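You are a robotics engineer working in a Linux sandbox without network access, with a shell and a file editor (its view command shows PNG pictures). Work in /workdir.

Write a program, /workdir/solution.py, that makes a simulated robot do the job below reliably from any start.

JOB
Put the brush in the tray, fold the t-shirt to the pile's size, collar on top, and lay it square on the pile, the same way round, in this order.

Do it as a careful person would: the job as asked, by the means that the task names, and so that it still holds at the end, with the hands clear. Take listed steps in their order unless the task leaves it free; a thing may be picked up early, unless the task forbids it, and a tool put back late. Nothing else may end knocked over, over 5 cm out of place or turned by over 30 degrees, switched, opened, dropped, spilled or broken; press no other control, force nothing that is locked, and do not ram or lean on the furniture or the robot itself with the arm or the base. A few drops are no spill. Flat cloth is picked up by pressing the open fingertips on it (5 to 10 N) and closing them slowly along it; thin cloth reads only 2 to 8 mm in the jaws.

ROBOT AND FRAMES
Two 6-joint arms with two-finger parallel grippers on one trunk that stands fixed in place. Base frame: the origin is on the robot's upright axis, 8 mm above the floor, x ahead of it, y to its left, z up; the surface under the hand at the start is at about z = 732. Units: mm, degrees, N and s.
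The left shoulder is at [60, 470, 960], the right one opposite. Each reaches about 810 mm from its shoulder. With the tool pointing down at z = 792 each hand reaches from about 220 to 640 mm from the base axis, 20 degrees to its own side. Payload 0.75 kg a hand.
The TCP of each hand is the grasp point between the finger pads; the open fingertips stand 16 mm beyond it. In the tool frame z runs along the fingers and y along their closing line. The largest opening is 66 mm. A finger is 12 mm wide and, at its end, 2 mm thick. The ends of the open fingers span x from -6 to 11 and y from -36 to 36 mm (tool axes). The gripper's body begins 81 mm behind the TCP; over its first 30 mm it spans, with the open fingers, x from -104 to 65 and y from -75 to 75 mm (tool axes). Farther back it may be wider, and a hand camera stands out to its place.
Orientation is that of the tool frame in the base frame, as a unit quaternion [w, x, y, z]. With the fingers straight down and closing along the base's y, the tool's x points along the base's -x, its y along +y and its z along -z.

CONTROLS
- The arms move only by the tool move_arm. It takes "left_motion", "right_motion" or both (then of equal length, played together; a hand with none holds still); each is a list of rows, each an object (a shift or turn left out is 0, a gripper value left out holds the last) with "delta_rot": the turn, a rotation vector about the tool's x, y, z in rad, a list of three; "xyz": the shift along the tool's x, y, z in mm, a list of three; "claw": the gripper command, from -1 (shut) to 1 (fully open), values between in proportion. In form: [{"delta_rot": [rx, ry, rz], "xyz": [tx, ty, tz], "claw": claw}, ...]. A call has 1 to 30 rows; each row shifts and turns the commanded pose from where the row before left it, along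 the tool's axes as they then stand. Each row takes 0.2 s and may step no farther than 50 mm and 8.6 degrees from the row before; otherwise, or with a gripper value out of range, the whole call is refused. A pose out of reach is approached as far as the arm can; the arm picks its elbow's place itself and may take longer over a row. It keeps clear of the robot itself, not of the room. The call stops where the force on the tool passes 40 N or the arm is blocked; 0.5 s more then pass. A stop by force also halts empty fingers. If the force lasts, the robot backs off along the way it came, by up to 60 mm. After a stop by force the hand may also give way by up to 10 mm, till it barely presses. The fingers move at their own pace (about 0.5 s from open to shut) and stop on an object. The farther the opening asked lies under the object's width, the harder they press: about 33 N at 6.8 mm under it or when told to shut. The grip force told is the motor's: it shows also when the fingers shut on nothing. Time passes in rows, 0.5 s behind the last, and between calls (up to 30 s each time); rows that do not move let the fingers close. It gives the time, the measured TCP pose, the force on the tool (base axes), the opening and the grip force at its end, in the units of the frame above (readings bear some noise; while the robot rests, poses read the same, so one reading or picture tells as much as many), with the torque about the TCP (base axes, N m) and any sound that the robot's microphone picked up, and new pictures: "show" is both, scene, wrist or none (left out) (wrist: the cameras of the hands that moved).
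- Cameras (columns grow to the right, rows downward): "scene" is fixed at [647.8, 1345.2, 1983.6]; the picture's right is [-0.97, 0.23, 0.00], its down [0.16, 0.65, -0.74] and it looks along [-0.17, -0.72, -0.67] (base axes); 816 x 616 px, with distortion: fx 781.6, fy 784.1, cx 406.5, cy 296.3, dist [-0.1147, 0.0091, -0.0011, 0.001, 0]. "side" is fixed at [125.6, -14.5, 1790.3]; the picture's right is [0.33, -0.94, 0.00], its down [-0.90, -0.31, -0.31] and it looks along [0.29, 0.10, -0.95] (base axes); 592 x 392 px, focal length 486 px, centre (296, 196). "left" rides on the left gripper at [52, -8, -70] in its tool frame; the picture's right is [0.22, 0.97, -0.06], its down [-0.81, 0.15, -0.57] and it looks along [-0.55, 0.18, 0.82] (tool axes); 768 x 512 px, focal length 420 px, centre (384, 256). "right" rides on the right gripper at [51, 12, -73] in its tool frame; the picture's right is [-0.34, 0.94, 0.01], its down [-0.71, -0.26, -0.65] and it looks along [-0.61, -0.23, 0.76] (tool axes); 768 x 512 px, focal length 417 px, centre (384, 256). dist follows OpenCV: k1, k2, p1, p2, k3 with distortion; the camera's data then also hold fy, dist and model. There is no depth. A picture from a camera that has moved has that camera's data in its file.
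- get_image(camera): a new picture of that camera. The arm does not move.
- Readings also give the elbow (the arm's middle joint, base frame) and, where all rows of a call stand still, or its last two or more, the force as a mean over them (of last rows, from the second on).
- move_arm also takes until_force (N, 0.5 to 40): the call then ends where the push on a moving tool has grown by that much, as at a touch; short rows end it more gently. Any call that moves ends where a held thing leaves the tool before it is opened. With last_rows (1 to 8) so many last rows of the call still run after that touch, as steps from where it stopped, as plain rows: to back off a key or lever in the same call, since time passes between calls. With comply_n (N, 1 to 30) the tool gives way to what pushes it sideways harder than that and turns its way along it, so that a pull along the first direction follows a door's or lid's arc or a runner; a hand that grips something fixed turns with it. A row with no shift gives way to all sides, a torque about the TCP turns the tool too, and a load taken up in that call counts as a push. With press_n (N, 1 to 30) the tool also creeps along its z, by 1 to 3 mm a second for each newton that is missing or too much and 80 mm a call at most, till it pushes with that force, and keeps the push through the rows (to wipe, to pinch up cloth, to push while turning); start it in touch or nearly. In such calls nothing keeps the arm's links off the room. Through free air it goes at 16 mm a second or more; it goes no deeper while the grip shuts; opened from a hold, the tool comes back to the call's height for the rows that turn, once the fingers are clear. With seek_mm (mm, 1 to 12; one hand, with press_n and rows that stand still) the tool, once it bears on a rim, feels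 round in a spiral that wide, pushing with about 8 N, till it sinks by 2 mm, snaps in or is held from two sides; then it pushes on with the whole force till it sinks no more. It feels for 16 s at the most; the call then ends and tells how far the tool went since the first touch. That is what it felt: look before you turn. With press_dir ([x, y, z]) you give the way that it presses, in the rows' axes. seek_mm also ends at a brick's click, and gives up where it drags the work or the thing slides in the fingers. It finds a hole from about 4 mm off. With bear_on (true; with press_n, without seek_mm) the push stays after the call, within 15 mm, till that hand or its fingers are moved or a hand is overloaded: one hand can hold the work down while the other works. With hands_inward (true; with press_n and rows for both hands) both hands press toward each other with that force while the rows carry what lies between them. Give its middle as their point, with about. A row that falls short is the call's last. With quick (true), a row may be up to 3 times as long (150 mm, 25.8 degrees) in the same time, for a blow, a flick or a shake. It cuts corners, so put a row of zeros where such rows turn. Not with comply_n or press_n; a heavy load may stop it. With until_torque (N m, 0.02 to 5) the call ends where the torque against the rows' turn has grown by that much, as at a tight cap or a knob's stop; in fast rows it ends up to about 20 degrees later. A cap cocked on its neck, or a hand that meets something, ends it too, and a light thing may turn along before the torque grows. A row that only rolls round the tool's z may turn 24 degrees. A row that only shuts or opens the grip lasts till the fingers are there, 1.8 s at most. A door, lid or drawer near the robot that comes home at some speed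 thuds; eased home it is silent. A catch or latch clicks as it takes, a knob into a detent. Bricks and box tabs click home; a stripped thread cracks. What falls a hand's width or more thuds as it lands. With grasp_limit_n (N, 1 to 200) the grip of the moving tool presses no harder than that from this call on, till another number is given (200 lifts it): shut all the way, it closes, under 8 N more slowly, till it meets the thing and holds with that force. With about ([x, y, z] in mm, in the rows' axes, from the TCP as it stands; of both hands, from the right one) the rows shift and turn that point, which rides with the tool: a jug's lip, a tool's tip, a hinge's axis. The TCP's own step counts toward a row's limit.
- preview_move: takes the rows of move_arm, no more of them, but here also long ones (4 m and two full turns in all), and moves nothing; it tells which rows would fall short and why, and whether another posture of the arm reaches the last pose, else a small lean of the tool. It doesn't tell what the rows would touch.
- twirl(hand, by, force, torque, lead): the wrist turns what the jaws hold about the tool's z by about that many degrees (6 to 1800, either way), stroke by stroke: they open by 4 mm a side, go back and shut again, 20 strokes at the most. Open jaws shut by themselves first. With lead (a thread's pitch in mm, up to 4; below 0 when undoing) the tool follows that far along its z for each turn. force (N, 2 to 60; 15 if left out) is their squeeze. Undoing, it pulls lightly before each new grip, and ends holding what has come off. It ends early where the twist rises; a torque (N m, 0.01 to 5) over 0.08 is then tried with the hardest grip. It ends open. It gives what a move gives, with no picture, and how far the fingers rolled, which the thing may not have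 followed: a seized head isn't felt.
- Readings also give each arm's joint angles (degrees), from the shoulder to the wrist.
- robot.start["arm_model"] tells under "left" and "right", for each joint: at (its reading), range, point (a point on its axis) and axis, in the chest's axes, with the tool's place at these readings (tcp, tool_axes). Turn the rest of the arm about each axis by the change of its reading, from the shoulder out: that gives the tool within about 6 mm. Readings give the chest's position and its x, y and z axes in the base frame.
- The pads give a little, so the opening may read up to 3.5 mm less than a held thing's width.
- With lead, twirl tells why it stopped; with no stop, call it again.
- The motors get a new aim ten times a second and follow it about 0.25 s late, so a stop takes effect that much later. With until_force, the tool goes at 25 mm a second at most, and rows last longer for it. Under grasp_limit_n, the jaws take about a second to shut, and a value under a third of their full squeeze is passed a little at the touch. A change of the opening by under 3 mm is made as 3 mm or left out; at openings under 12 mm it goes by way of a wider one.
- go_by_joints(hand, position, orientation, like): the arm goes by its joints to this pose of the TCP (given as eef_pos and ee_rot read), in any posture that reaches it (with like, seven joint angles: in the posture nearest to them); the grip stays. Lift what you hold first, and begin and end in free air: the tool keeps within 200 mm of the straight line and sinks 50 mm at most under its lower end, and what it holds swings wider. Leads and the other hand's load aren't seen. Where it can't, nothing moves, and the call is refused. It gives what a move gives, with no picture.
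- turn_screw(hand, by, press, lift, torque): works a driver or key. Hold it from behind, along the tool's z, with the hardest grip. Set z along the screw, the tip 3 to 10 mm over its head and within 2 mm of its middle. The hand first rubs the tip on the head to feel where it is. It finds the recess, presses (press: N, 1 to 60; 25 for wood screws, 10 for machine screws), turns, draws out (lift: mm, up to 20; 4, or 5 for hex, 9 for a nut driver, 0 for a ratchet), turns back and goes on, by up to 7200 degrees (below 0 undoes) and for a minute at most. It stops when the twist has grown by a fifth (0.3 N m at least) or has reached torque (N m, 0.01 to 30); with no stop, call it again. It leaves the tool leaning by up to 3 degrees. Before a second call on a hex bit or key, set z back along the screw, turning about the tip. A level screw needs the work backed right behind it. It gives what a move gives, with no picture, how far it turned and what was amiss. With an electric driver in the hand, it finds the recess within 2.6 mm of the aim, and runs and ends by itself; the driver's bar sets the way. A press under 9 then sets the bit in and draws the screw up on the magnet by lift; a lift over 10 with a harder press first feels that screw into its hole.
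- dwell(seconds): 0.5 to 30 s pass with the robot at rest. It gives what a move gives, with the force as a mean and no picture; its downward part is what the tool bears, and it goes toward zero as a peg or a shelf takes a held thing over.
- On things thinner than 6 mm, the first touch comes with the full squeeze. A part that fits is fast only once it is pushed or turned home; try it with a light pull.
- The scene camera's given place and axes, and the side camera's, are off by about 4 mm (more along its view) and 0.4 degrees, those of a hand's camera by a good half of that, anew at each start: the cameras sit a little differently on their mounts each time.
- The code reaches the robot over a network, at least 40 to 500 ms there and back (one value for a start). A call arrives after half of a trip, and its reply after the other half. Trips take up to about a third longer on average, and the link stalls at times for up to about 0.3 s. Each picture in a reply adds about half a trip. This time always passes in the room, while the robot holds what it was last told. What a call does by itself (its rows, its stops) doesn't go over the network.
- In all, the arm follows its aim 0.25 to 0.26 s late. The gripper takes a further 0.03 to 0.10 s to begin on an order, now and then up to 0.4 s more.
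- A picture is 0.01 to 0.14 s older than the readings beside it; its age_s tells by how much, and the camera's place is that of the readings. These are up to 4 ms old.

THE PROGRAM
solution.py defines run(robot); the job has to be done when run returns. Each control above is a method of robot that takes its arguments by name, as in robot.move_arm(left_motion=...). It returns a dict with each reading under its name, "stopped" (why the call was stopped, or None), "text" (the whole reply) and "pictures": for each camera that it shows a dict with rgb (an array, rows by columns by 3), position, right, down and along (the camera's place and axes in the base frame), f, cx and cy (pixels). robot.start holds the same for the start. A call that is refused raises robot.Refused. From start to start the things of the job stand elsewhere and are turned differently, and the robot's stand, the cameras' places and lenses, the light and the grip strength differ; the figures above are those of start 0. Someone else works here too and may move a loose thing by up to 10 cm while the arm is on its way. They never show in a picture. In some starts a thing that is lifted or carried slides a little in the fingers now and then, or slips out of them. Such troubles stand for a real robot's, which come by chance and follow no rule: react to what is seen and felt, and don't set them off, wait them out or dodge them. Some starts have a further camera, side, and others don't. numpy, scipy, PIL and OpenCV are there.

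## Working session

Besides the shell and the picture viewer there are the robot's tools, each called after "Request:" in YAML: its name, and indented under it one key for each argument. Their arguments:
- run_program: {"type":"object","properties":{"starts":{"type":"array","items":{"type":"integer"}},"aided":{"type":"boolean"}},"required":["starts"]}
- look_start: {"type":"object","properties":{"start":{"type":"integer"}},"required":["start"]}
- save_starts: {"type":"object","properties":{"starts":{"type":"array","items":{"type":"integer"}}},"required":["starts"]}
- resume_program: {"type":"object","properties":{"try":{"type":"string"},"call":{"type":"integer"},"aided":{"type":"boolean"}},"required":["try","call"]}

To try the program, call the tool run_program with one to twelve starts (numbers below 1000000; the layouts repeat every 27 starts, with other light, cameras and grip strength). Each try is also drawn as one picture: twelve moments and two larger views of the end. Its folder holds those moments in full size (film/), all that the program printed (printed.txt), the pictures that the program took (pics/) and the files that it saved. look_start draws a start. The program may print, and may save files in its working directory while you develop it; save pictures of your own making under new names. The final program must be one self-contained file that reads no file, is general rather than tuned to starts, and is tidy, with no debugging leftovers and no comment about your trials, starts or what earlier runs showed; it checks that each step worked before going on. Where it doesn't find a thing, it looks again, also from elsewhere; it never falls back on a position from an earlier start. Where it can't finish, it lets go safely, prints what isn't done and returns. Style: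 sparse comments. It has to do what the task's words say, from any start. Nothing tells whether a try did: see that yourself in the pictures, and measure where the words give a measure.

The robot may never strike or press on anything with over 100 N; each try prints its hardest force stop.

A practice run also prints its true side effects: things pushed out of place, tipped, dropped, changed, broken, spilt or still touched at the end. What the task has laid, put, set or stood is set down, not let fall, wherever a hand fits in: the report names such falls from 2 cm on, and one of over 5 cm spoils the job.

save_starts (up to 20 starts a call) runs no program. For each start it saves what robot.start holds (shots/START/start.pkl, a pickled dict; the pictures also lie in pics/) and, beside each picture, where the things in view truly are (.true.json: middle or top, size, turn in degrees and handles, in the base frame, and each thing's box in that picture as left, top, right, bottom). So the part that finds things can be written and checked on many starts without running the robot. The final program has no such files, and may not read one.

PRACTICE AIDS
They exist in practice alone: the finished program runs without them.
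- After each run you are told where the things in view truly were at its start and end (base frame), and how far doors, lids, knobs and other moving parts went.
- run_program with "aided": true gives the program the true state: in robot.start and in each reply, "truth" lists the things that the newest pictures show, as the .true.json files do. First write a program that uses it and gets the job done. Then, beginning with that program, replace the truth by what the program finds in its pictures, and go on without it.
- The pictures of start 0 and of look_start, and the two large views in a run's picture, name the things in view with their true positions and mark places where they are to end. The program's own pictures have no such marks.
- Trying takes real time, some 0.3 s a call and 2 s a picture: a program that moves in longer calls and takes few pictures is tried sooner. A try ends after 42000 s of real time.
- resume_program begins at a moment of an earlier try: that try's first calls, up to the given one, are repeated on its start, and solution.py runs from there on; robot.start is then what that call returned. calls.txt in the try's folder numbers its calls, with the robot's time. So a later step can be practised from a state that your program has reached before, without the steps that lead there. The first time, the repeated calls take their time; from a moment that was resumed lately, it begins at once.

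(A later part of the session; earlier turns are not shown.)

```bash
cd /workdir && cat src/a_geom.py src/c_arms.py
```

```text
"""Put the brush in the tray, fold the t-shirt with both hands and lay it on the pile."""
import contextlib
import itertools
from collections import namedtuple

import cv2
import numpy as np
from scipy.ndimage import map_coordinates
from scipy.spatial.transform import Rotation

HANDS = ("left", "right")
SIDE = {"left": 1, "right": -1}
UP = np.array([0.0, 0.0, 1.0])

SHOULDER = {h: np.array([60.0, 470.0 * SIDE[h], 960.0]) for h in HANDS}
UPPER_ARM, FOREARM, WRIST_TO_TIP, TCP_TO_TIP, OPEN = 305.9, 300.0, 216.0, 16.0, 66.0
DECK_FRONT, DECK_TOP, ELBOW_ROOM, TABLE_HEIGHT = 182.0, 856.0, 685.0, 736.0
UNFIT = 1000.0
LOWEST_UPPER_ARM = np.radians(8.8)
HAND_CORNERS = np.array([[65, 0, -82], [-104, 0, -112], [-125, 0, -150], [0, 75, -100], [0, -75, -100],
                         [0, 50, -45], [0, -50, -45], [40, 0, -230], [-40, 0, -230]])

# A hand's pose is given by the point between its fingertips and the tool's axes.
Pose = namedtuple("Pose", "tip axes")


class Trouble(Exception):
    """A step cannot be finished."""


# ---------------------------------------------------------------- geometry

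def dot(a, b):
    return (a * b).sum(-1)


def norm(a):
    return np.linalg.norm(a, axis=-1)


def wrap(angle, period=360):
    return (angle + period / 2) % period - period / 2


def heading(angle):
    return np.stack([np.cos(np.radians(angle)), np.sin(np.radians(angle))], -1)


def bearing(v):
    return np.degrees(np.arctan2(v[1], v[0]))


def point(xy, z):
    return np.array([xy[0], xy[1], z], float)


def turn(axis, angle):
    return Rotation.from_euler(axis, angle, degrees=True).as_matrix()


def down(yaw=0, pitch=0, roll=0):
    """Fingers down, the camera looking toward yaw; pitch leans them that way, roll to the left of it."""
    return turn("z", yaw) @ np.diag([-1.0, 1.0, -1.0]) @ turn("YX", [-pitch, -roll])


def to_world(place, local):
    """A place is x, y and a heading; local points lie along that heading and to its left."""
    local, ahead = np.asarray(local, float), heading(place[..., 2])
    return place[..., :2] + local[..., :1] * ahead + local[..., 1:] * ahead[..., ::-1] * (-1, 1)


def to_local(place, xy):
    c, s = heading(place[2])
    return (np.asarray(xy, float) - place[:2]) @ np.array([[c, -s], [s, c]])


def shifted(place, ahead, left=0, angle=0):
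    return np.append(to_world(place, (ahead, left)), place[2] + angle)


def mirrored(half):
    return np.array(half + [(a, -b) for a, b in half[::-1] if b], float)


def rectangle(length, width, corner=0.5):
    a, b = length / 2, width / 2
    return mirrored([(a, b - corner), (a - corner, b), (corner - a, b), (-a, b - corner)])


def nearest_on(outline, points):
    """For each point: how deep it lies inside a counter-clockwise outline, the nearest spot and its inward normal."""
    edge = np.roll(outline, -1, 0) - outline
    d = points[:, None] - outline
    offsets = d - np.clip(dot(d, edge) / dot(edge, edge), 0, 1)[..., None] * edge
    offset = offsets[np.arange(len(points)), dot(offsets, offsets).argmin(1)]
    left = edge[:, 0] * d[..., 1] > edge[:, 1] * d[..., 0]
    crossed = ((d[..., 1] < 0) != (d[..., 1] < edge[:, 1])) & (left == (edge[:, 1] > 0))
    depth = np.where(crossed.sum(1) % 2, 1, -1) * (norm(offset) + 1e-9)
    return depth, points - offset, offset / depth[:, None]


def gap_between(a, b):
    """Clearance between two convex outlines; a may be a stack of shifted copies."""
    first = a.reshape(-1, *a.shape[-2:])[0]
    edges = np.vstack([np.roll(p, -1, 0) - p for p in (first, b)])
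    normals = (edges[:, ::-1] * [1, -1] / norm(edges)[:, None]).T
    pa, pb = a @ normals, b @ normals
    return np.maximum(pa.min(-2) - pb.max(0), pb.min(0) - pa.max(-2)).max(-1)


def linkage(hand, tip, axes):
    """A point and the axis of each joint, elbow up, for these poses."""
    along, shoulder = np.broadcast_to(axes[..., 2], tip.shape), SHOULDER[hand]
    wrist = tip - WRIST_TO_TIP * along
    d = wrist - shoulder
    r, span = norm(d[..., :2]), norm(d)
    fold = np.arccos(np.clip((span ** 2 + FOREARM ** 2 - UPPER_ARM ** 2) / (2 * span * FOREARM), -1, 1))
    slope, out = (np.arctan2(d[..., 2], r) - fold)[..., None], d * [1, 1, 0] / r[..., None]
    ahead, beside = np.cos(slope) * out + np.sin(slope) * UP, np.cross(UP, out)
    hinge = np.cross(ahead, along) + 1e-9 * beside
    return ((shoulder, shoulder, wrist - FOREARM * ahead, wrist, wrist, wrist),
            (UP, beside, beside, ahead, hinge / norm(hinge)[..., None], along))


def misread(joints, errors):
    """Turn and shift from where a hand is read to where it is, given six joint offsets and the base's shift."""
    turns = Rotation.from_rotvec(np.array(joints[1]) * errors[:6, None], degrees=True).as_matrix()
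    swing, shift = np.eye(3), errors[6:]
    for pivot, step in zip(joints[0], turns):
        swing, shift = swing @ step, shift + swing @ (pivot - step @ pivot)
    return swing, shift


def reach_left(d):
    """How much farther a wrist could go that lies at d from its shoulder."""
    r, z = norm(d[..., :2]), d[..., 2]
    from_elbow = np.hypot(r - UPPER_ARM * np.cos(LOWEST_UPPER_ARM), z - UPPER_ARM * np.sin(LOWEST_UPPER_ARM))
    return np.where(np.arctan2(z, r) > LOWEST_UPPER_ARM, UPPER_ARM + FOREARM - norm(d), FOREARM - from_elbow)


def last_joint(hand, joints, axes):
    hinge = joints[1][4]
    return -SIDE[hand] * np.degrees(np.arctan2(dot(hinge, axes[..., 0]), dot(hinge, axes[..., 1])))


def slack(joints, twist):
    """Room (about mm) left to the arm's reach and to the limits of its joints."""
    (shoulder, _, _, wrist, _, _), (_, beside, _, ahead, hinge, along) = joints
    d = wrist - shoulder
    roll, bend = np.degrees(np.arccos(np.clip([dot(hinge, beside), dot(along, ahead)], -1, 1)))
    return np.min([reach_left(d), norm(d[..., :2]) - 90, norm(d) - 130,
                   2 * (140 - roll), 3 * (122 - bend), 4 * (bend - 8), 4 * (166 - abs(twist))], 0)


def cramp(room, refusal=UNFIT):
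    """A cost that is nothing with room to spare and rises steeply as it runs out."""
    return (np.maximum(35 - room, 0) / 20) ** 2 + (room < 5) * refusal


def box(place, half, top):
    """An obstacle, as a function that gives the cost of points near it."""
    def cost(points):
        beside = abs(to_local(place, points[..., :2])) - half
        return cramp(2 * np.maximum(np.maximum(beside[..., 0], beside[..., 1]), points[..., 2] - top))
    return cost


def off_deck(points):
    return np.maximum(points[..., 0] - DECK_FRONT, points[..., 2] - DECK_TOP).min(-1)


def strain(hand, tip, axes, obstacles, twist_near=0):
    """The cost of a pose, its last joint turned toward twist_near, by its nearness to limits and obstacles."""
    joints = linkage(hand, tip, axes)
    twist = twist_near + wrap(last_joint(hand, joints, axes) - twist_near)
    corners = tip[..., None, :] + HAND_CORNERS @ np.swapaxes(axes, -1, -2)
    elbow = joints[0][2] - 55 * np.cross(joints[1][1], UP) + (0, 45 * SIDE[hand], 0)
    room = np.min([slack(joints, twist), 2 * off_deck(corners), 2 * (ELBOW_ROOM - abs(elbow[..., 1]))], 0)
    return np.max([cramp(room)] + [np.maximum(cost(corners).max(-1), cost(elbow)) for cost in obstacles], 0)


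# ---------------------------------------------------------------- moving the arms

def glide(a, b, share):
    swing = Rotation.from_matrix(a.axes.T @ b.axes).as_rotvec()
    return Pose(a.tip + share * (b.tip - a.tip), a.axes @ Rotation.from_rotvec(share * swing).as_matrix())


def moved(pose, shift):
    return Pose(pose.tip + shift, pose.axes)


def raised(pose, by):
    return moved(pose, by * UP)


def withdrawn(pose, by):
    return moved(pose, -by * pose.axes[:, 2])


def gaping(pose, by):
    """The pose that keeps a leaning hand's lower fingertip in place when the hand opens by so much."""
    return moved(pose, by / 2 * pose.axes[:, 1] * np.sign(pose.axes[2, 1]))


def within_reach(hand, pose):
    """Leans the tool a little about its tip, if the arm's length or the robot's deck would stop it otherwise."""
    for _ in range(15):
        d = pose.tip - WRIST_TO_TIP * pose.axes[:, 2] - SHOULDER[hand]
        if reach_left(d) < 2:
            swing = Rotation.from_rotvec(np.cross(d, UP) / norm(d[:2]), degrees=True).as_matrix()
        elif off_deck(pose.tip + HAND_CORNERS @ pose.axes.T) < 6:
            swing = turn("y", 2)
        else:
            break
        pose = Pose(pose.tip, swing @ pose.axes)
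    return pose


def within_twist(hand, path):
    """Rolls the tool back wherever the path would run the last joint to its end."""
    tips, axes = map(np.array, zip(*path))
    twists = np.degrees(np.unwrap(np.radians(last_joint(hand, linkage(hand, tips, axes), axes))))
    excess = SIDE[hand] * (twists - twists.clip(-171, 171))
    return path[:1] + [Pose(p.tip, p.axes @ turn("z", e)) for p, e in zip(path[1:], excess[1:])]


def paced(routes, step, swing):
    """Resamples routes of equal length, so that no hand shifts by over step mm or turns by over swing rad at a time."""
    lengths = np.max([[max(norm(b.tip - a.tip) / step, Rotation.from_matrix(a.axes.T @ b.axes).magnitude() / swing)
                       for a, b in zip(r, r[1:])] for r in routes.values()], 0) + 1e-6
    marks = np.append(0, np.cumsum(lengths))
    spots = np.linspace(0, marks[-1], int(np.ceil(marks[-1])) + 1)[1:]
    spots = np.interp(spots, marks, np.arange(len(marks))) - 1e-9
    return {h: r[:1] + [glide(r[int(s)], r[int(s) + 1], s % 1) for s in spots] for h, r in routes.items()}


def lean_and_yaw(axes):
    pivot = np.cross(axes[:, 2], UP)
    lean = pivot / max(norm(pivot), 1e-9) * np.arccos(np.clip(-axes[2, 2], -1, 1))
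    return lean, bearing(-Rotation.from_rotvec(-lean).apply(axes[:, 0]))


def flight(hand, a, b, floor, obstacles):
    """Waypoints from a to b that stay above floor and turn the wrist the way its limits allow."""
    (lean_a, yaw_a), (lean_b, yaw_b) = lean_and_yaw(a.axes), lean_and_yaw(b.axes)
    start, end = (point(p.tip, max(p.tip[2], floor)) for p in (a, b))
    s = np.linspace(0, 1, 25)[:, None]
    arch, short = 4 * s * (1 - s), wrap(yaw_b - yaw_a)
    options = []
    for sweep, upright, bow in itertools.product((short, short - 360 * np.sign(short)), (0, 1), (0, 70, -70)):
        tips = start + s * (end - start) + arch * (bow, 0, 0)
        leans = Rotation.from_rotvec((lean_a + s * (lean_b - lean_a)) * (1 - upright * arch))
        axes = leans.as_matrix() @ turn("z", yaw_a + s * sweep) @ down()
        cost = strain(hand, tips, axes, obstacles).mean() + abs(sweep) / 100 + 0.2 * upright + abs(bow) / 300
        options.append((cost, [Pose(*p) for p in zip(tips, axes)]))
    return min(options, key=lambda o: o[0])[1] + [b]


class Arms:
    """Moves the hands to true poses, allowing for the joint offsets that the cameras have shown."""

    def __init__(self, robot, belief):
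        self.robot, self.belief, self.state = robot, belief, robot.start
        self.command = {h: self.reading(h) for h in HANDS}

    def reading(self, hand):
        axes = Rotation.from_quat(np.roll(self.state[hand + "_ee_rot"], -1)).as_matrix()
        return Pose(np.array(self.state[hand + "_eef_pos"]) + TCP_TO_TIP * axes[:, 2], axes)

    def as_true(self, hand, read):
        swing, shift = misread(linkage(hand, *read), self.belief[hand + " arm"])
        return Pose(swing @ read.tip + shift, swing @ read.axes)

    def as_read(self, hand, true):
        swing, shift = misread(linkage(hand, *true), -self.belief[hand + " arm"])
        return within_reach(hand, Pose(swing @ true.tip + shift, swing @ true.axes))

    def pose(self, hand):
        return self.as_true(hand, self.reading(hand))

    def aim(self, hand):
        return self.as_true(hand, self.command[hand])

    def width(self, hand):
        return self.state[hand + "_width"]

    def push(self, hand):
        return self.state[hand + "_ft_force"][2]

    def play(self, paths, widths=None):
        """One row for each pose, as read, of the paths. Tells whether all of them ran."""
        count = len(next(iter(paths.values())))
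        for first in range(0, count, 30):
            motions = {h + "_motion": [] for h in paths}
            for h, i in itertools.product(paths, range(first, min(first + 30, count))):
                a, b = self.command[h], paths[h][i]
                shift = b.tip - a.tip - TCP_TO_TIP * (b.axes - a.axes)[:, 2]
                row = {"xyz": (shift @ a.axes).round(4).tolist(),
                       "delta_rot": Rotation.from_matrix(a.axes.T @ b.axes).as_rotvec().round(7).tolist()}
                if widths:
                    row["claw"] = float(min(2 * widths[min(i, len(widths) - 1)] / OPEN - 1, 1))
                motions[h + "_motion"].append(row)
                self.command[h] = b
            self.state = self.robot.move_arm(**motions)
            if self.state["stopped"] or "out of reach" in self.state["text"]:
                for h in paths:
                    self.restart(h)
                return False
        return True

    def restart(self, hand):
        """After a broken-off move the commanded pose is not known; this sets it to where the hand is."""
        self.command[hand] = self.reading(hand)
        position, orientation, like = (list(self.state[hand + key]) for key in ("_eef_pos", "_ee_rot", "_joint angles"))
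        with contextlib.suppress(self.robot.Refused):
            self.state = self.robot.go_by_joints(hand=hand, position=position, orientation=orientation, like=like)

    def follow(self, routes, step=45, width=None):
        """Takes the hands through their waypoints together, by at most step mm a row."""
        routes = {h: [self.command[h]] + [self.as_read(h, p) for p in waypoints] for h, waypoints in routes.items()}
        routes = {h: within_twist(h, path) for h, path in paced(routes, 15, 0.06).items()}
        return self.play({h: path[1:] for h, path in paced(routes, step, 0.14).items()}, None if width is None else [width])

    def move(self, goals, **options):
        return self.follow({h: [goal] for h, goal in goals.items()}, **options)

    def carry(self, routes, step):
        """Follows the routes; if they are broken off, goes on from the nearest waypoint."""
        while all(routes.values()) and not self.follow(routes, step):
            passed = np.argmin(sum(norm([p.tip for p in r] - self.pose(h).tip) for h, r in routes.items()))
            routes = {h: r[passed + 1:] for h, r in routes.items()}

    def trace(self, hand, parts, step):
        """Follows a path part by part, aiming off by as much as the hand has strayed."""
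        offset = np.zeros(3)
        for part in parts:
            if not self.follow({hand: [moved(p, offset) for p in part]}, step):
                return
            NOTE(self, "pushed", {hand: part[-1]}, (), offset.round())
            offset = (offset + 0.8 * (part[-1].tip - self.pose(hand).tip)).clip(-14, 14)

    def grip(self, hand, width):
        self.play({hand: [self.command[hand]]}, [width])

    def settle(self, goals, within=3, along=(1, 1, 1)):
        """Makes up for most of what the soft joints leave the hands short of their goals."""
        short = {h: (goal.tip - self.pose(h).tip) * along for h, goal in goals.items()}
        aims = {h: Pose(self.aim(h).tip + 0.7 * d.clip(-25, 25), goals[h].axes) for h, d in short.items() if norm(d) > within}
        if aims:
            self.move(aims, step=20)

    def fly(self, goals, floor, obstacles, width=None):
        for step in (45, 20):
            if self.follow({h: flight(h, self.aim(h), goal, floor, obstacles) for h, goal in goals.items()}, step, width):
                return True
        return all(norm(self.pose(h).tip - goal.tip) < 25 for h, goal in goals.items())

    def touch_down(self, goals, force, most=30):
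        """Lowers the hands slowly to where they should touch, and on until each bears down with about this force."""
        sunk = dict.fromkeys(goals, 0.5 * force)
        moving = goals
        while moving and self.move({h: raised(goals[h], -sunk[h]) for h in moving}, step=8):
            moving = [h for h in goals if self.push(h) < force - 2 and sunk[h] < most]
            sunk.update({h: sunk[h] + np.clip(0.7 * (force - self.push(h)), 4, 7) for h in moving})
        return sunk
```

```bash
cd /workdir && cat src/d_eyes.py
```

```text
# ---------------------------------------------------------------- seeing

HIDDEN, TABLE, CLOTH, WOOD, GREY, OTHER = range(6)
CELL = 5.0
FLOOR_PLAN = np.stack(np.meshgrid(np.arange(50, 1000, CELL), np.arange(-950, 700, CELL), indexing="ij"), -1)
FINGER = np.array([[x, y, 3] for x in (-8, 13) for y in (-3, 6)] + [[x, y, -60] for x in (-28, 28) for y in (-2, 45)])

# Nominal outlines (mm, a collar toward +x) and the heights of foot and rim. The fit may stretch an outline
# along and across, raise its rim, taper it, and shift and turn its foot, each by about as much as give says.
Shape = namedtuple("Shape", "name label ground outline heights give")
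SHIRT = Shape("t-shirt", CLOTH, (TABLE,), mirrored([(146, 0), (151, 50), (162, 69), (139, 112), (139, 214), (94, 214),
                                                    (20, 324), (-95, 251), (-82, 215), (-141, 215)]),
              (1, 6), (0.02, 0.02, 1, 0, 0, 0, 0))
PILE = Shape("pile", CLOTH, (TABLE,), mirrored([(131, 0), (136, 48), (146, 62), (131, 78), (120, 112), (-141, 108)]),
             (3, 37), (0.03, 0.03, 3, 0.02, 10, 10, 3))
FOLDED = Shape("folded t-shirt", CLOTH, (TABLE,), mirrored([(146, 0), (151, 50), (162, 69), (139, 114), (-141, 114)]),
               (2, 12), (0.04, 0.1, 4, 0.05, 0, 0, 0))
STACK = Shape("stack", CLOTH, (TABLE,), mirrored([(138, 0), (142, 50), (150, 65), (130, 116), (-143, 114)]),
              (3, 62), (0.04, 0.05, 6, 0.04, 10, 10, 3))
BRUSH = Shape("brush", WOOD, (TABLE, CLOTH, GREY), rectangle(125, 42, 3), (22, 34), (0.06, 0.06, 2, 0, 0, 0, 0))
TRAY = Shape("tray", GREY, (TABLE, CLOTH), rectangle(171, 85, 5), (2, 23), (0.06, 0.06, 2, 0, 0, 0, 0))


def grown(mask, size):
    return cv2.dilate(mask.astype(np.uint8), cv2.getStructuringElement(cv2.MORPH_ELLIPSE, (size, size))) > 0


def opened(mask, size):
    return grown(~grown(~mask, size), size)


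def slope(image):
    return np.dstack([cv2.Sobel(image, -1, *order) for order in ((1, 0), (0, 1))])


def patches(mask, seeds):
    """The connected parts of a mask that are largely made of seeds."""
    parts = cv2.connectedComponents(mask.astype(np.uint8))[1]
    return mask & (np.bincount(parts.ravel(), seeds.ravel()) > 0.4 * np.bincount(parts.ravel()))[parts]


def covered(outline):
    cells = np.round((outline - FLOOR_PLAN[0, 0]) / CELL).astype(np.int32)
    return cv2.fillPoly(np.zeros(FLOOR_PLAN.shape[:2], np.uint8), [cells[:, ::-1].copy()], 1) > 0


def room_map(blocked):
    """A function giving the distance of points from the blocked cells of the floor plan."""
    room = CELL * cv2.distanceTransform((~blocked).astype(np.uint8), cv2.DIST_L2, 5).clip(0, 200)

    def at(xy):
        cells = np.round((xy - FLOOR_PLAN[0, 0]) / CELL).astype(int).clip(0, np.array(room.shape) - 1)
        return room[cells[..., 0], cells[..., 1]]
    return at


def commonest(samples):
    counts, bounds = np.histogram(samples[:, 0], 100, (-1, 1))
    peak = bounds[np.convolve(counts, [1, 2, 3, 2, 1], "same").argmax()] + 0.01
    return np.median(samples[abs(samples[:, 0] - peak) < 0.06], 0)


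class Belief:
    """A Gaussian estimate of named groups of unknowns."""

    def __init__(self):
        self.mean, self.cov, self.slots = np.zeros(0), np.zeros((0, 0)), {}

    def __getitem__(self, name):
        return self.mean[self.slots[name]]

    def assume(self, name, mean, doubt):
        """Starts the leading unknowns of a group afresh."""
        if name not in self.slots:
            self.slots[name] = len(self.mean) + np.arange(len(mean))
            self.mean, self.cov = np.pad(self.mean, (0, len(mean))), np.pad(self.cov, (0, len(mean)))
        slots = self.slots[name][:len(mean)]
        self.cov[slots], self.cov[:, slots] = 0, 0
        self.mean[slots], self.cov[slots, slots] = mean, np.square(doubt)

    def learn(self, rounds):
        """Gauss-Newton steps; each round lists terms (groups, function of them giving misfits in sigmas)."""
        prior, cov = self.mean, self.cov
        for terms in rounds:
            weight, pull = np.zeros_like(cov), np.zeros_like(prior)
            for names, misfit in terms:
                slots = np.concatenate([self.slots[n] for n in names])
                cuts = np.cumsum([len(self.slots[n]) for n in names])[:-1]
                free = cov[slots, slots] > 0
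                errors = misfit(*np.split(self.mean[slots], cuts))
                slopes = np.array([misfit(*np.split(self.mean[slots] + nudge, cuts)) - errors
                                   for nudge in 1e-4 * np.eye(len(slots))[free]]) / 1e-4
                weight[np.ix_(slots[free], slots[free])] += slopes @ slopes.T
                pull[slots[free]] -= slopes @ errors
            self.cov = np.linalg.solve(np.eye(len(cov)) + cov @ weight, cov)
            self.mean = prior + self.cov @ (pull + weight @ (self.mean - prior))


class View:
    """A picture, with its pixels sorted by colour, and the camera that took it."""

    def __init__(self, belief, name, picture, pose=None, width=OPEN):
        self.belief, self.name = belief, name
        self.groups = (name,) if pose is None else (name, name + " arm")
        self.joints = None if pose is None else linkage(name, *pose)
        self.position = np.array(picture["position"], float)
        self.axes = np.stack([picture[k] for k in ("right", "down", "along")], 1)
        self.focal = np.array([picture["f"], picture.get("fy") or picture["f"]])
        self.centre = np.array([picture["cx"], picture["cy"]]) - 0.5
        self.dist = np.zeros(5) if picture.get("dist") is None else np.array(picture["dist"], float)
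        red, green, blue = np.log(cv2.split(cv2.GaussianBlur(picture["rgb"].astype(np.float32), (0, 0), 1.0) + 3))
        self.colours = np.dstack([blue - red, green - (red + blue) / 2, (red + green + blue) / 3])
        self.fingers = np.zeros(red.shape, np.uint8)
        for side in () if pose is None else (-1, 1):
            finger = pose.tip + (FINGER + (0, width / 2, 0)) * (1, side, 1) @ pose.axes.T
            pixels = self.pixels((finger - self.position) @ self.axes)
            cv2.fillConvexPoly(self.fingers, cv2.convexHull(pixels.astype(np.int32)), 1)
        self.labels = None

    def camera(self, mount, arm=None):
        position = self.position + self.axes @ mount[3:]
        axes = self.axes @ Rotation.from_rotvec(mount[:3], degrees=True).as_matrix()
        swing, shift = (np.eye(3), 0) if arm is None else misread(self.joints, arm)
        return swing @ position + shift, swing @ axes

    def believed(self):
        return self.camera(*(self.belief[g] for g in self.groups))

    def pixels(self, d):
        x, y = np.moveaxis(d[..., :2] / np.maximum(d[..., 2:], 1), -1, 0)
        k1, k2, p1, p2, k3 = self.dist
        r = np.minimum(x * x + y * y, 1)
        scale = 1 + r * (k1 + r * (k2 + r * k3)) + np.clip(2 * (p1 * y + p2 * x), -0.1, 0.1)
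        return np.stack([x * scale + p2 * r, y * scale + p1 * r], -1) * self.focal + self.centre

    def from_above(self, image, z):
        """The image laid out on the floor plan, as if all in it were at height z."""
        position, axes = self.believed()
        pixels = self.pixels((FLOOR_PLAN - position[:2]) @ axes[:2] + (z - position[2]) * axes[2])
        return cv2.remap(image, pixels.clip(-9, 9999).astype(np.float32), None, cv2.INTER_NEAREST)

    def bright_colours(self, z):
        in_front = (abs(FLOOR_PLAN - (480, -60)) < (250, 520)).all(-1)
        colours = self.from_above(self.colours, z)[in_front]
        return colours[(colours[:, 2] > np.percentile(self.colours[..., 2], 90) - 0.8) & (abs(colours[:, 1]) < 0.22)]

    def classify(self, table, cloth):
        blue = (self.colours[..., 0] - table[0]) / (cloth[0] - table[0])
        green = self.colours[..., 1] - table[1] - blue.clip(0, 1) * (cloth[1] - table[1])
        light = self.colours[..., 2] - table[2]
        plain, woody = abs(green) < 0.13, (light > -1.0) & (abs(green) < 0.3)
        wood = woody & (blue < -0.32)
        for paled_by_sheen in (-0.22, 0.2):
            wood |= patches(woody & (blue < paled_by_sheen), wood)
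        rules = [(WOOD, wood),
                 (TABLE, plain & (blue < 0.26) & (light > -0.7)),
                 (CLOTH, plain & (blue > 0.76) & (light > -0.7)),
                 (HIDDEN, self.fingers > 0),
                 (TABLE, plain & (blue < 0.15) & (light > -1.3)),
                 (CLOTH, plain & (blue > 0.82) & (light > -1.3)),
                 (GREY, plain & (blue > 0.3) & (light < 0))]
        self.labels = np.select([r[1] for r in rules], [r[0] for r in rules], OTHER).astype(np.uint8)

    def sight_lines(self, edge, inward):
        pixels = np.argwhere(edge)[:, ::-1]
        if not len(pixels):
            return np.zeros((2, 0, 3))
        flat = (np.stack([pixels, pixels + inward[edge]]) - self.centre) / self.focal
        flat = cv2.undistortPoints(flat.reshape(-1, 1, 2), np.eye(3), self.dist).reshape(2, -1, 2)
        return np.dstack([flat, np.ones(flat.shape[:2])])

    def edges(self, shape):
        """Pairs of lines of sight: on the border of a shape's colour, and a pixel farther in."""
        inner, outer = (cv2.distanceTransform((~opened(mask, 3)).astype(np.uint8), cv2.DIST_L2, 3)
                        for mask in (self.labels == shape.label, np.isin(self.labels, shape.ground)))
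        inside = inner < outer
        edge = grown(inside, 3) & grown(~inside, 3) & (inner < 4) & (outer < 4) & grown(opened(inside, 9), 5)
        blurred = cv2.GaussianBlur(inside.astype(np.float32), (0, 0), 2.5)
        return self.sight_lines(edge, slope(blurred))

    def steps(self):
        """The same where lit cloth stands out against shaded cloth below it."""
        inward = slope(self.colours[..., 2])
        edge = cv2.Canny(*cv2.split(np.int16(1000 * inward)), 130, 220, L2gradient=True) > 0
        return self.sight_lines(edge & ~grown(self.labels != CLOTH, 7), inward)


def hits(camera, rays, z):
    position, rays = camera[0], rays @ camera[1].T
    return position[:2] + rays[..., :2] * ((z - position[2]) / np.minimum(rays[..., 2], -0.05))[..., None]


def on_shape(shape, values, table, camera, rays, level):
    """Where lines of sight pass a thing, in its outline's coordinates; level runs from its foot (0) to its rim (1)."""
    z = table + shape.heights[0] + level * (shape.heights[1] + values[5] - shape.heights[0])
    local = to_local(values, hits(camera, rays, z))
    local = np.where(np.less(level, 0.5)[..., None], to_local(values[7:], local), local) / values[3:5]
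    return local * (1 - values[6] * local[..., :1] / 140 * (0, 1))


class Scene:
    """What is known of the table, the things on it, and the errors of the arms and cameras."""

    def __init__(self):
        self.belief, self.palettes = Belief(), {}
        self.belief.assume("table", [TABLE_HEIGHT], [10])
        for name in ("scene", "side"):
            self.belief.assume(name, np.zeros(6), [0.3, 0.3, 0.3, 3, 3, 6])
        for h in HANDS:
            self.belief.assume(h, np.zeros(6), [0.2, 0.2, 0.2, 1.5, 1.5, 3])
            self.belief.assume(h + " arm", np.zeros(9), [3, 2, 2, 5, 2, 4, 4, 4, 3])
            tips = [SHOULDER[h] + point(r * heading(-SIDE[h] * a), -200) for r in (380, 560) for a in (10, 50)]
            self.belief.learn([[self.nearly_true(h, Pose(tip, down())) for tip in tips]])

    @staticmethod
    def nearly_true(hand, pose):
        def misfit(errors):
            swing, shift = misread(linkage(hand, *pose), errors)
            return (swing @ pose.tip + shift - pose.tip) / 6
        return (hand + " arm",), misfit

    @property
    def table(self):
        return self.belief["table"][0]

    def place(self, shape):
        return self.belief[shape.name][:3]

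    def outline(self, shape):
        return to_world(self.place(shape), shape.outline * self.belief[shape.name][3:5])

    def size(self, shape):
        return np.ptp(shape.outline, axis=0) * self.belief[shape.name][3:5]

    def top(self, shape):
        return self.table + shape.heights[1] + self.belief[shape.name][5] + 3

    def learn_colours(self, views):
        """Each camera's colours of the table and the cloth: the commonest warm one and the commonest blue one."""
        for name in {v.name for v in views}:
            colours = np.vstack([v.bright_colours(self.table) for v in views if v.name == name])
            warm = colours[colours[:, 0] < 0.03]
            table = commonest(warm) if len(warm) > 100 else np.array([-0.25, 0.03, 4.9])
            blue = colours[colours[:, 0] > table[0] + 0.42]
            self.palettes[name] = table, commonest(blue) if len(blue) > 100 else table + (0.6, -0.05, 0)
        for view in views:
            view.classify(*self.palettes[view.name])

    def search(self, shape, views, near=None, within=150, angles=range(-90, 90, 10), besides=(), holding=()):
        """The best score (1 is perfect) and place for a shape in the views seen from above."""
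        labels = np.array([v.from_above(v.labels, self.table + 0.8 * shape.heights[1]) for v in views])
        own = np.isin(labels, [s.label for s in (shape, *holding)])
        # Grey says little against a thing, since it may be an arm in front of it.
        yes, no = own.sum(0), (np.where(labels == GREY, 0.1, 1) * (np.isin(labels, shape.ground) & ~own)).sum(0)
        evidence = np.float32((yes - no) / np.maximum(yes + no, 0.15))
        for other in besides:
            evidence[covered(self.outline(other))] = 0
        allowed = True if near is None else norm(FLOOR_PLAN - near[:2]) < within
        radius = int(norm(shape.outline).max() / CELL) + 6
        window = CELL * np.mgrid[-radius:radius + 1, -radius:radius + 1].reshape(2, -1).T
        depth = nearest_on(shape.outline, window)[0].reshape(2 * radius + 1, -1)
        found = []
        for angle in angles:
            turned = cv2.warpAffine(depth, cv2.getRotationMatrix2D((radius, radius), angle, 1), depth.shape, borderValue=-99)
            inside, around = (cv2.filter2D(evidence, -1, part / part.sum(), borderType=cv2.BORDER_CONSTANT)
                              for part in (turned > 5, abs(turned + 16) < 10))
            scores = np.minimum(inside, (inside - around) / 2) * allowed
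            found.append((scores.max(), *FLOOR_PLAN.reshape(-1, 2)[scores.argmax()], angle))
        return max(found)[0], np.array(max(found)[1:])

    def edge_term(self, shape, view, rays, levels, gate):
        """Matches a view's edges to a thing's outline, about one for every 8 mm, and gives their misfit."""
        values, camera = self.belief[shape.name], view.believed()
        passing = on_shape(shape, values, self.table, camera, rays[:, :, None], levels)
        _, keep = np.unique(np.round(passing[0, :, -1] / 10) @ (1, 1000), return_index=True)
        keep = keep[norm(passing[0, keep, -1]) < norm(shape.outline).max() + 2 * gate + 40]
        rays, (spots, inner) = rays[0, keep], passing[:, keep].reshape(2, -1, 2)
        depth, spot, normal = nearest_on(shape.outline, spots)
        level = depth.reshape(-1, len(levels)).argmax(1)
        pick = len(levels) * np.arange(len(level)) + level
        inward = (inner - spots)[pick]
        steepness = -(rays @ camera[1][2]) / norm(rays)
        good = (abs(depth[pick]) < 2 * gate) & (steepness > 0.3) & (dot(inward, normal[pick]) > 0.7 * norm(inward))
        rays, level, pick = rays[good], levels[level[good]], pick[good]
        grain = (camera[0][2] - self.table) / steepness[good] ** 2 / view.focal[0]
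        sigma = np.hypot(3 + 40 * shape.give[3], 2 * grain) * np.hypot(1, 2 * depth[pick] / gate) * max(1, gate / 12)

        def misfit(values, table, *errors):
            return dot(on_shape(shape, values, table, view.camera(*errors), rays, level) - spot[pick], normal[pick]) / sigma
        return (shape.name, "table", *view.groups), misfit, depth[pick]

    def refine(self, shape, views, gates=(14, 8, 5, 4)):
        """Fits all unknowns to the shape's edges in these views; gives about how many of them agree."""
        edges = [(view, view.edges(shape), np.linspace(0, 1, 4)) for view in views]
        edges += [(view, view.steps(), np.ones(1)) for view in views if shape is PILE]
        self.belief.learn([self.edge_term(shape, *edge, gate)[:2] for edge in edges] for gate in gates)
        return sum(np.exp(-(self.edge_term(shape, *edge, 4)[2] / 2.5) ** 2).sum() for edge in edges)

    def suppose(self, shape, place):
        if shape.name not in self.belief.slots:
            self.belief.assume(shape.name, [0, 0, 0, 1, 1, 0, 0, 0, 0, 0], [0, 0, 0, *shape.give])
        self.belief.assume(shape.name, place, [20, 20, 10])
        foot = self.belief.slots[shape.name][7:]
        self.belief.cov[foot, foot] += np.square(shape.give[4:]) / 4

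    def find(self, shape, views, gates=(14, 8, 5, 4), turns=(0,), least=0.58, **where):
        """Searches for a shape and fits it; of several turns, keeps the one that its edges bear out."""
        score, place = self.search(shape, views, **where)
        self.score = score
        if score < least:
            return False
        self.suppose(shape, place)
        belief, fits = self.belief, []
        mean, cov = belief.mean, belief.cov
        for angle in turns:
            belief.mean, belief.cov = mean.copy(), cov.copy()
            self.suppose(shape, place + (0, 0, angle))
            fits.append((self.refine(shape, views, gates), belief.mean, belief.cov))
        self.fits = [round(f[0]) for f in fits]
        _, belief.mean, belief.cov = max(fits, key=lambda fit: fit[0])
        return True

    def chart(self, views):
        """The cells of the floor plan that most views show as free table, and those behind them that are not."""
        ballots = {}
        for view in views:
            labels = view.from_above(view.labels, self.table)
            plain = view.from_above(view.colours[..., 2], self.table) < self.palettes[view.name][0][2] + 0.22
            ballot = opened((labels == TABLE) & plain, 5), np.isin(labels, (TABLE, GREY, OTHER))
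            ballots.setdefault(tuple(view.position.round()), []).append(ballot)
        free, seen = np.sum([np.any(ballot, 0) for ballot in ballots.values()], 0)
        clear = free > 0.42 * seen
        for shape in (SHIRT, PILE, BRUSH, TRAY):
            clear |= grown(covered(self.outline(shape)), 9)
        parts = cv2.connectedComponents(clear.astype(np.uint8))[1]
        clear = ~opened(parts != np.bincount(parts[clear]).argmax(), 5)
        return clear, ~clear & (np.cumsum(clear, 0) > 8)
```

```bash
cd /workdir; cat dev/exp_lay.py; cat dev/lays.py; cat dev/sum.sh; cat dev/pics.sh; cat dev/cropp.py; ls dev
```

```text
# repeated second lays, resumed after fetch_pile
def rel(job):
    s=SPY.T['shirt']; p=SPY.place('pile'); k=-job.collar_side; zt=SPY.T['pile']['foot_top_z'][1]
    f=lambda ps:[[*(to_local(p,q[:2])*(1,k)).round().astype(int).tolist(),int(q[2]-zt)] for q in ps]
    c=sorted(f(s['corners']),key=lambda q:(q[1]>0,q[0]>0))
    return (' NB %d NC %d FB %d FC %d'%tuple(q[1] for q in c)+' along %s own %s neck %s top %d'%([q[0] for q in c],[q[:2] for q in f(s['own_corners'])],f([s['neck']])[0][1],s['top_z']-zt)).replace(', ',',')
def EXP(job):
    A=job.arms; W=job.scene; V=eval(open('/workdir/dev/queue.txt').read())[job.collar_side]
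    W.belief.assume('pile',SPY.place('pile'),[1,1,1]); collar,bottom=HANDS[::job.collar_side]
    EDGE_GRIPS[bottom]=SIDE[bottom]*V[0].get('grip',110)
    def lay(poses,place):
        global LAY
        top=-len(LAY); A.carry({h:p[:top+1] for h,p in poses.items()},35); base=LAY
        sag={h:np.clip(p[top].tip[2]-A.pose(h).tip[2]-6,-10,20) for h,p in poses.items()}
        for i,v in enumerate(V):
            k=v.get('first',1 if i else 0)
            if i: A.carry({h:p[-2:k:-1] for h,p in P.items()},45)
            LAY=v.get('rows',base)
            if 'roll' in v: LAY=[(a,z,v['roll'],12) for a,z,_,_ in LAY[:5]]+LAY[5:]
            goal=job.crosswise(shifted(W.place(PILE),-4)); st=laying(goal,W.top(PILE),job.collar_side,3); f=heading(goal[2])
            P=route(st,EDGE_GRIPS,job.hazards(),A.command)[1]
            P={h:[moved(p,point(f*s*v.get('b' if h==bottom else 'c',0),sag[h]*np.clip((row[1]-60)/200,0,1))) for p,s,row in zip(P[h],v.get('slant',SLANT),LAY)] for h in HANDS}
            out=point(heading(goal[2]+90)*SIDE[bottom],0); ramp=v.get('ramp',(1,1,1,1,1,.6,.3,0))
            def tw(p,s):
                n=p.axes[:,1]*np.sign(p.axes[2,1]+p.axes[0,1]); R=Rotation.from_rotvec(s*SIDE[bottom]*(v.get('pitch',0)*n+v.get('skew',0)*UP),degrees=True).as_matrix()
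                return Pose(p.tip+s*(v.get('wide',0)*out+v.get('up',0)*UP),R@p.axes)
            P[bottom]=[tw(p,s) for p,s in zip(P[bottom],ramp)]
            P={h:[moved(p,s*out) for p,s in zip(P[h],v.get('lat',[0]*8))] for h in HANDS}
            A.carry({h:p[k:k+1] for h,p in P.items()},45); SPY.dwell(seconds=.5); SPY.tag='v%d'%i; SPY.get_image(camera='scene')
            e=[(A.pose(h).tip-P[h][k].tip).round().astype(int).tolist() for h in (bottom,collar)]
            if v.get('hang'): print('>> hang',v,e,[A.width(h) for h in (bottom,collar)]); P={h:p[:k+2] for h,p in P.items()}; continue
            for a,b in ((k+1,3),(3,4),(4,6),(6,9)) if v.get('film') else ((k+1,9),):
                A.carry({h:p[a:b] for h,p in P.items()},v.get('step',21))
                if b<9: SPY.get_image(camera='scene')
            A.settle({h:p[-1] for h,p in P.items()},4); SPY.tag='laid'; [SPY.get_image(camera=c) for c in FIXED]
            print('>>',v,e,'roll',[round(np.degrees(np.arcsin(abs(P[h][2].axes[2,1])))) for h in (bottom,collar)],rel(job),round(time.time()-SPY.t0))
        job.let_go(-heading(place[2])); SPY.tag='end'; SPY.get_image(camera='scene'); print('>> end',rel(job))
    job.lay=lay; job.stack_shirt()
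# table of all lays: lays.py runpatterns...   (coordinates: a = across from near(-) to far(+), l = along toward collar)
exec(open('/workdir/dev/replay.py').read())
for d in files(*sys.argv[1:]):
    run=d.split('/')[-1]
    for f in files(run+'/snap_*_laid_scene.pkl',run+'/snap_*_stacked_scene.pkl',run+'/snap_*_end_scene.pkl'):
        c,T,r=load(f); S=Spy.__new__(Spy); S.T=T; s=T['shirt']; p=S.place('pile')
        if norm(p[:2]-s['centre'][:2])>100: continue
        side=1 if p[2]>0 else -1; zt=T['pile']['foot_top_z'][1]
        g=lambda q:[*(to_local(p,q[:2])*(1,-side)).round().astype(int).tolist(),int(q[2]-zt)]
        cs=sorted(map(g,s['corners']),key=lambda q:(q[1]>0,q[0]>0))
        hs=sorted([g(hpose(r,h).tip) for h in HANDS])
        print(run[:3],run[9:],f.split('snap_')[1][:7],'%+d'%side,'NB %d NC %d FB %d FC %d'%tuple(q[1] for q in cs),'own',str([g(q) for q in s['own_corners']]).replace(' ',''),'neck',g(s['neck'])[1],'top',int(s['top_z']-zt),str(hs).replace(' ','') if 'laid' in f else '')
for d in /workdir/runs/$1; do echo "--- ${d##*/}"; grep "${2:-TROUBLE\|!\|^brush\|^plan\|^pinch\|^laid\|^folded\|^shut2\|^stacked\|^square}" $d/notes.txt | sed 's/ out of reach, approached as far as the arm can: row [0-9]*//; s/ F\[[^]]*\]//g; s/ t=[0-9/]*//; s/  */ /g' | cut -c1-200; echo "strokes $(grep -c ^stroke $d/notes.txt)" $(grep ^tracked $d/notes.txt | tail -1 | sed 's/.*pile/pile/') $(tail -1 $d/notes.txt | cut -c1-40); done
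# pics.sh RUNPREFIX SIZE kinds... : last snap of each kind for every start that has them
cd /workdir/dev; rm -f /tmp/a.png; a=""; p=$1; S=$2; shift 2
for k in ${@:-_lay_scene laid_side stacked_scene snap.*right}; do n=0; for d in ../runs/$p*; do r=${d##*/}; f=$(ls $d | grep "$k" | tail -1); ls $d | grep -q laid_ && [ -n "$f" ] && a="$a $r/$f" && n=$((n+1)); done; done
python3 crop.py $n $S ${SPAN:-480} $a
# crops round the shirt: crop.py cols size span patterns...
exec(open('/workdir/dev/replay.py').read())
cols,S,span=map(int,sys.argv[1:4]); ims=[]; fs=files(*sys.argv[4:])
for f in fs:
    c,T,r=load(f); ax=np.stack([c[k] for k in('right','down','along')],1); d=(np.array(T['pile']['centre'])+[0,0,float(os.environ.get('Z',0))]-c['position'])@ax
    v=View(None,'scene',c); px=v.pixels(d); k=S/(span*c['f']/d[2])
    ims.append(bright(cv2.warpAffine(c['rgb'][:,:,::-1],np.array([[k,0,S/2-k*px[0]],[0,k,S/2-k*px[1]]]),(S,S),flags=cv2.INTER_CUBIC)))
mont(ims,cols,'/tmp/a.png',1.0,[label(f) for f in fs])
all.sh
cal.py
camerr.py
cfg.py
chart.py
col.py
crop.py
cropp.py
e1.py
e10.py
e2.py
e3.py
e4.py
e5.py
e6.py
e7.py
e8.py
e9.py
ed.py
exp.py
exp0.py
exp1.py
exp2.py
exp_lay.py
hang.py
jumps.py
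kin.py
last.sh
lastn.sh
laypath.py
lays.py
lays1.py
lib.py
loop.py
loops.sh
main.py
mont.py
offline.py
pics.sh
queue.txt
rect.py
replay.py
ret.py
seg.py
showlog.py
spy.py
strokes.py
study.py
study2.py
study3.py
sum.sh
tmpl.py
tools.py
trk.py
truth.py
view.py
vis0.py
```

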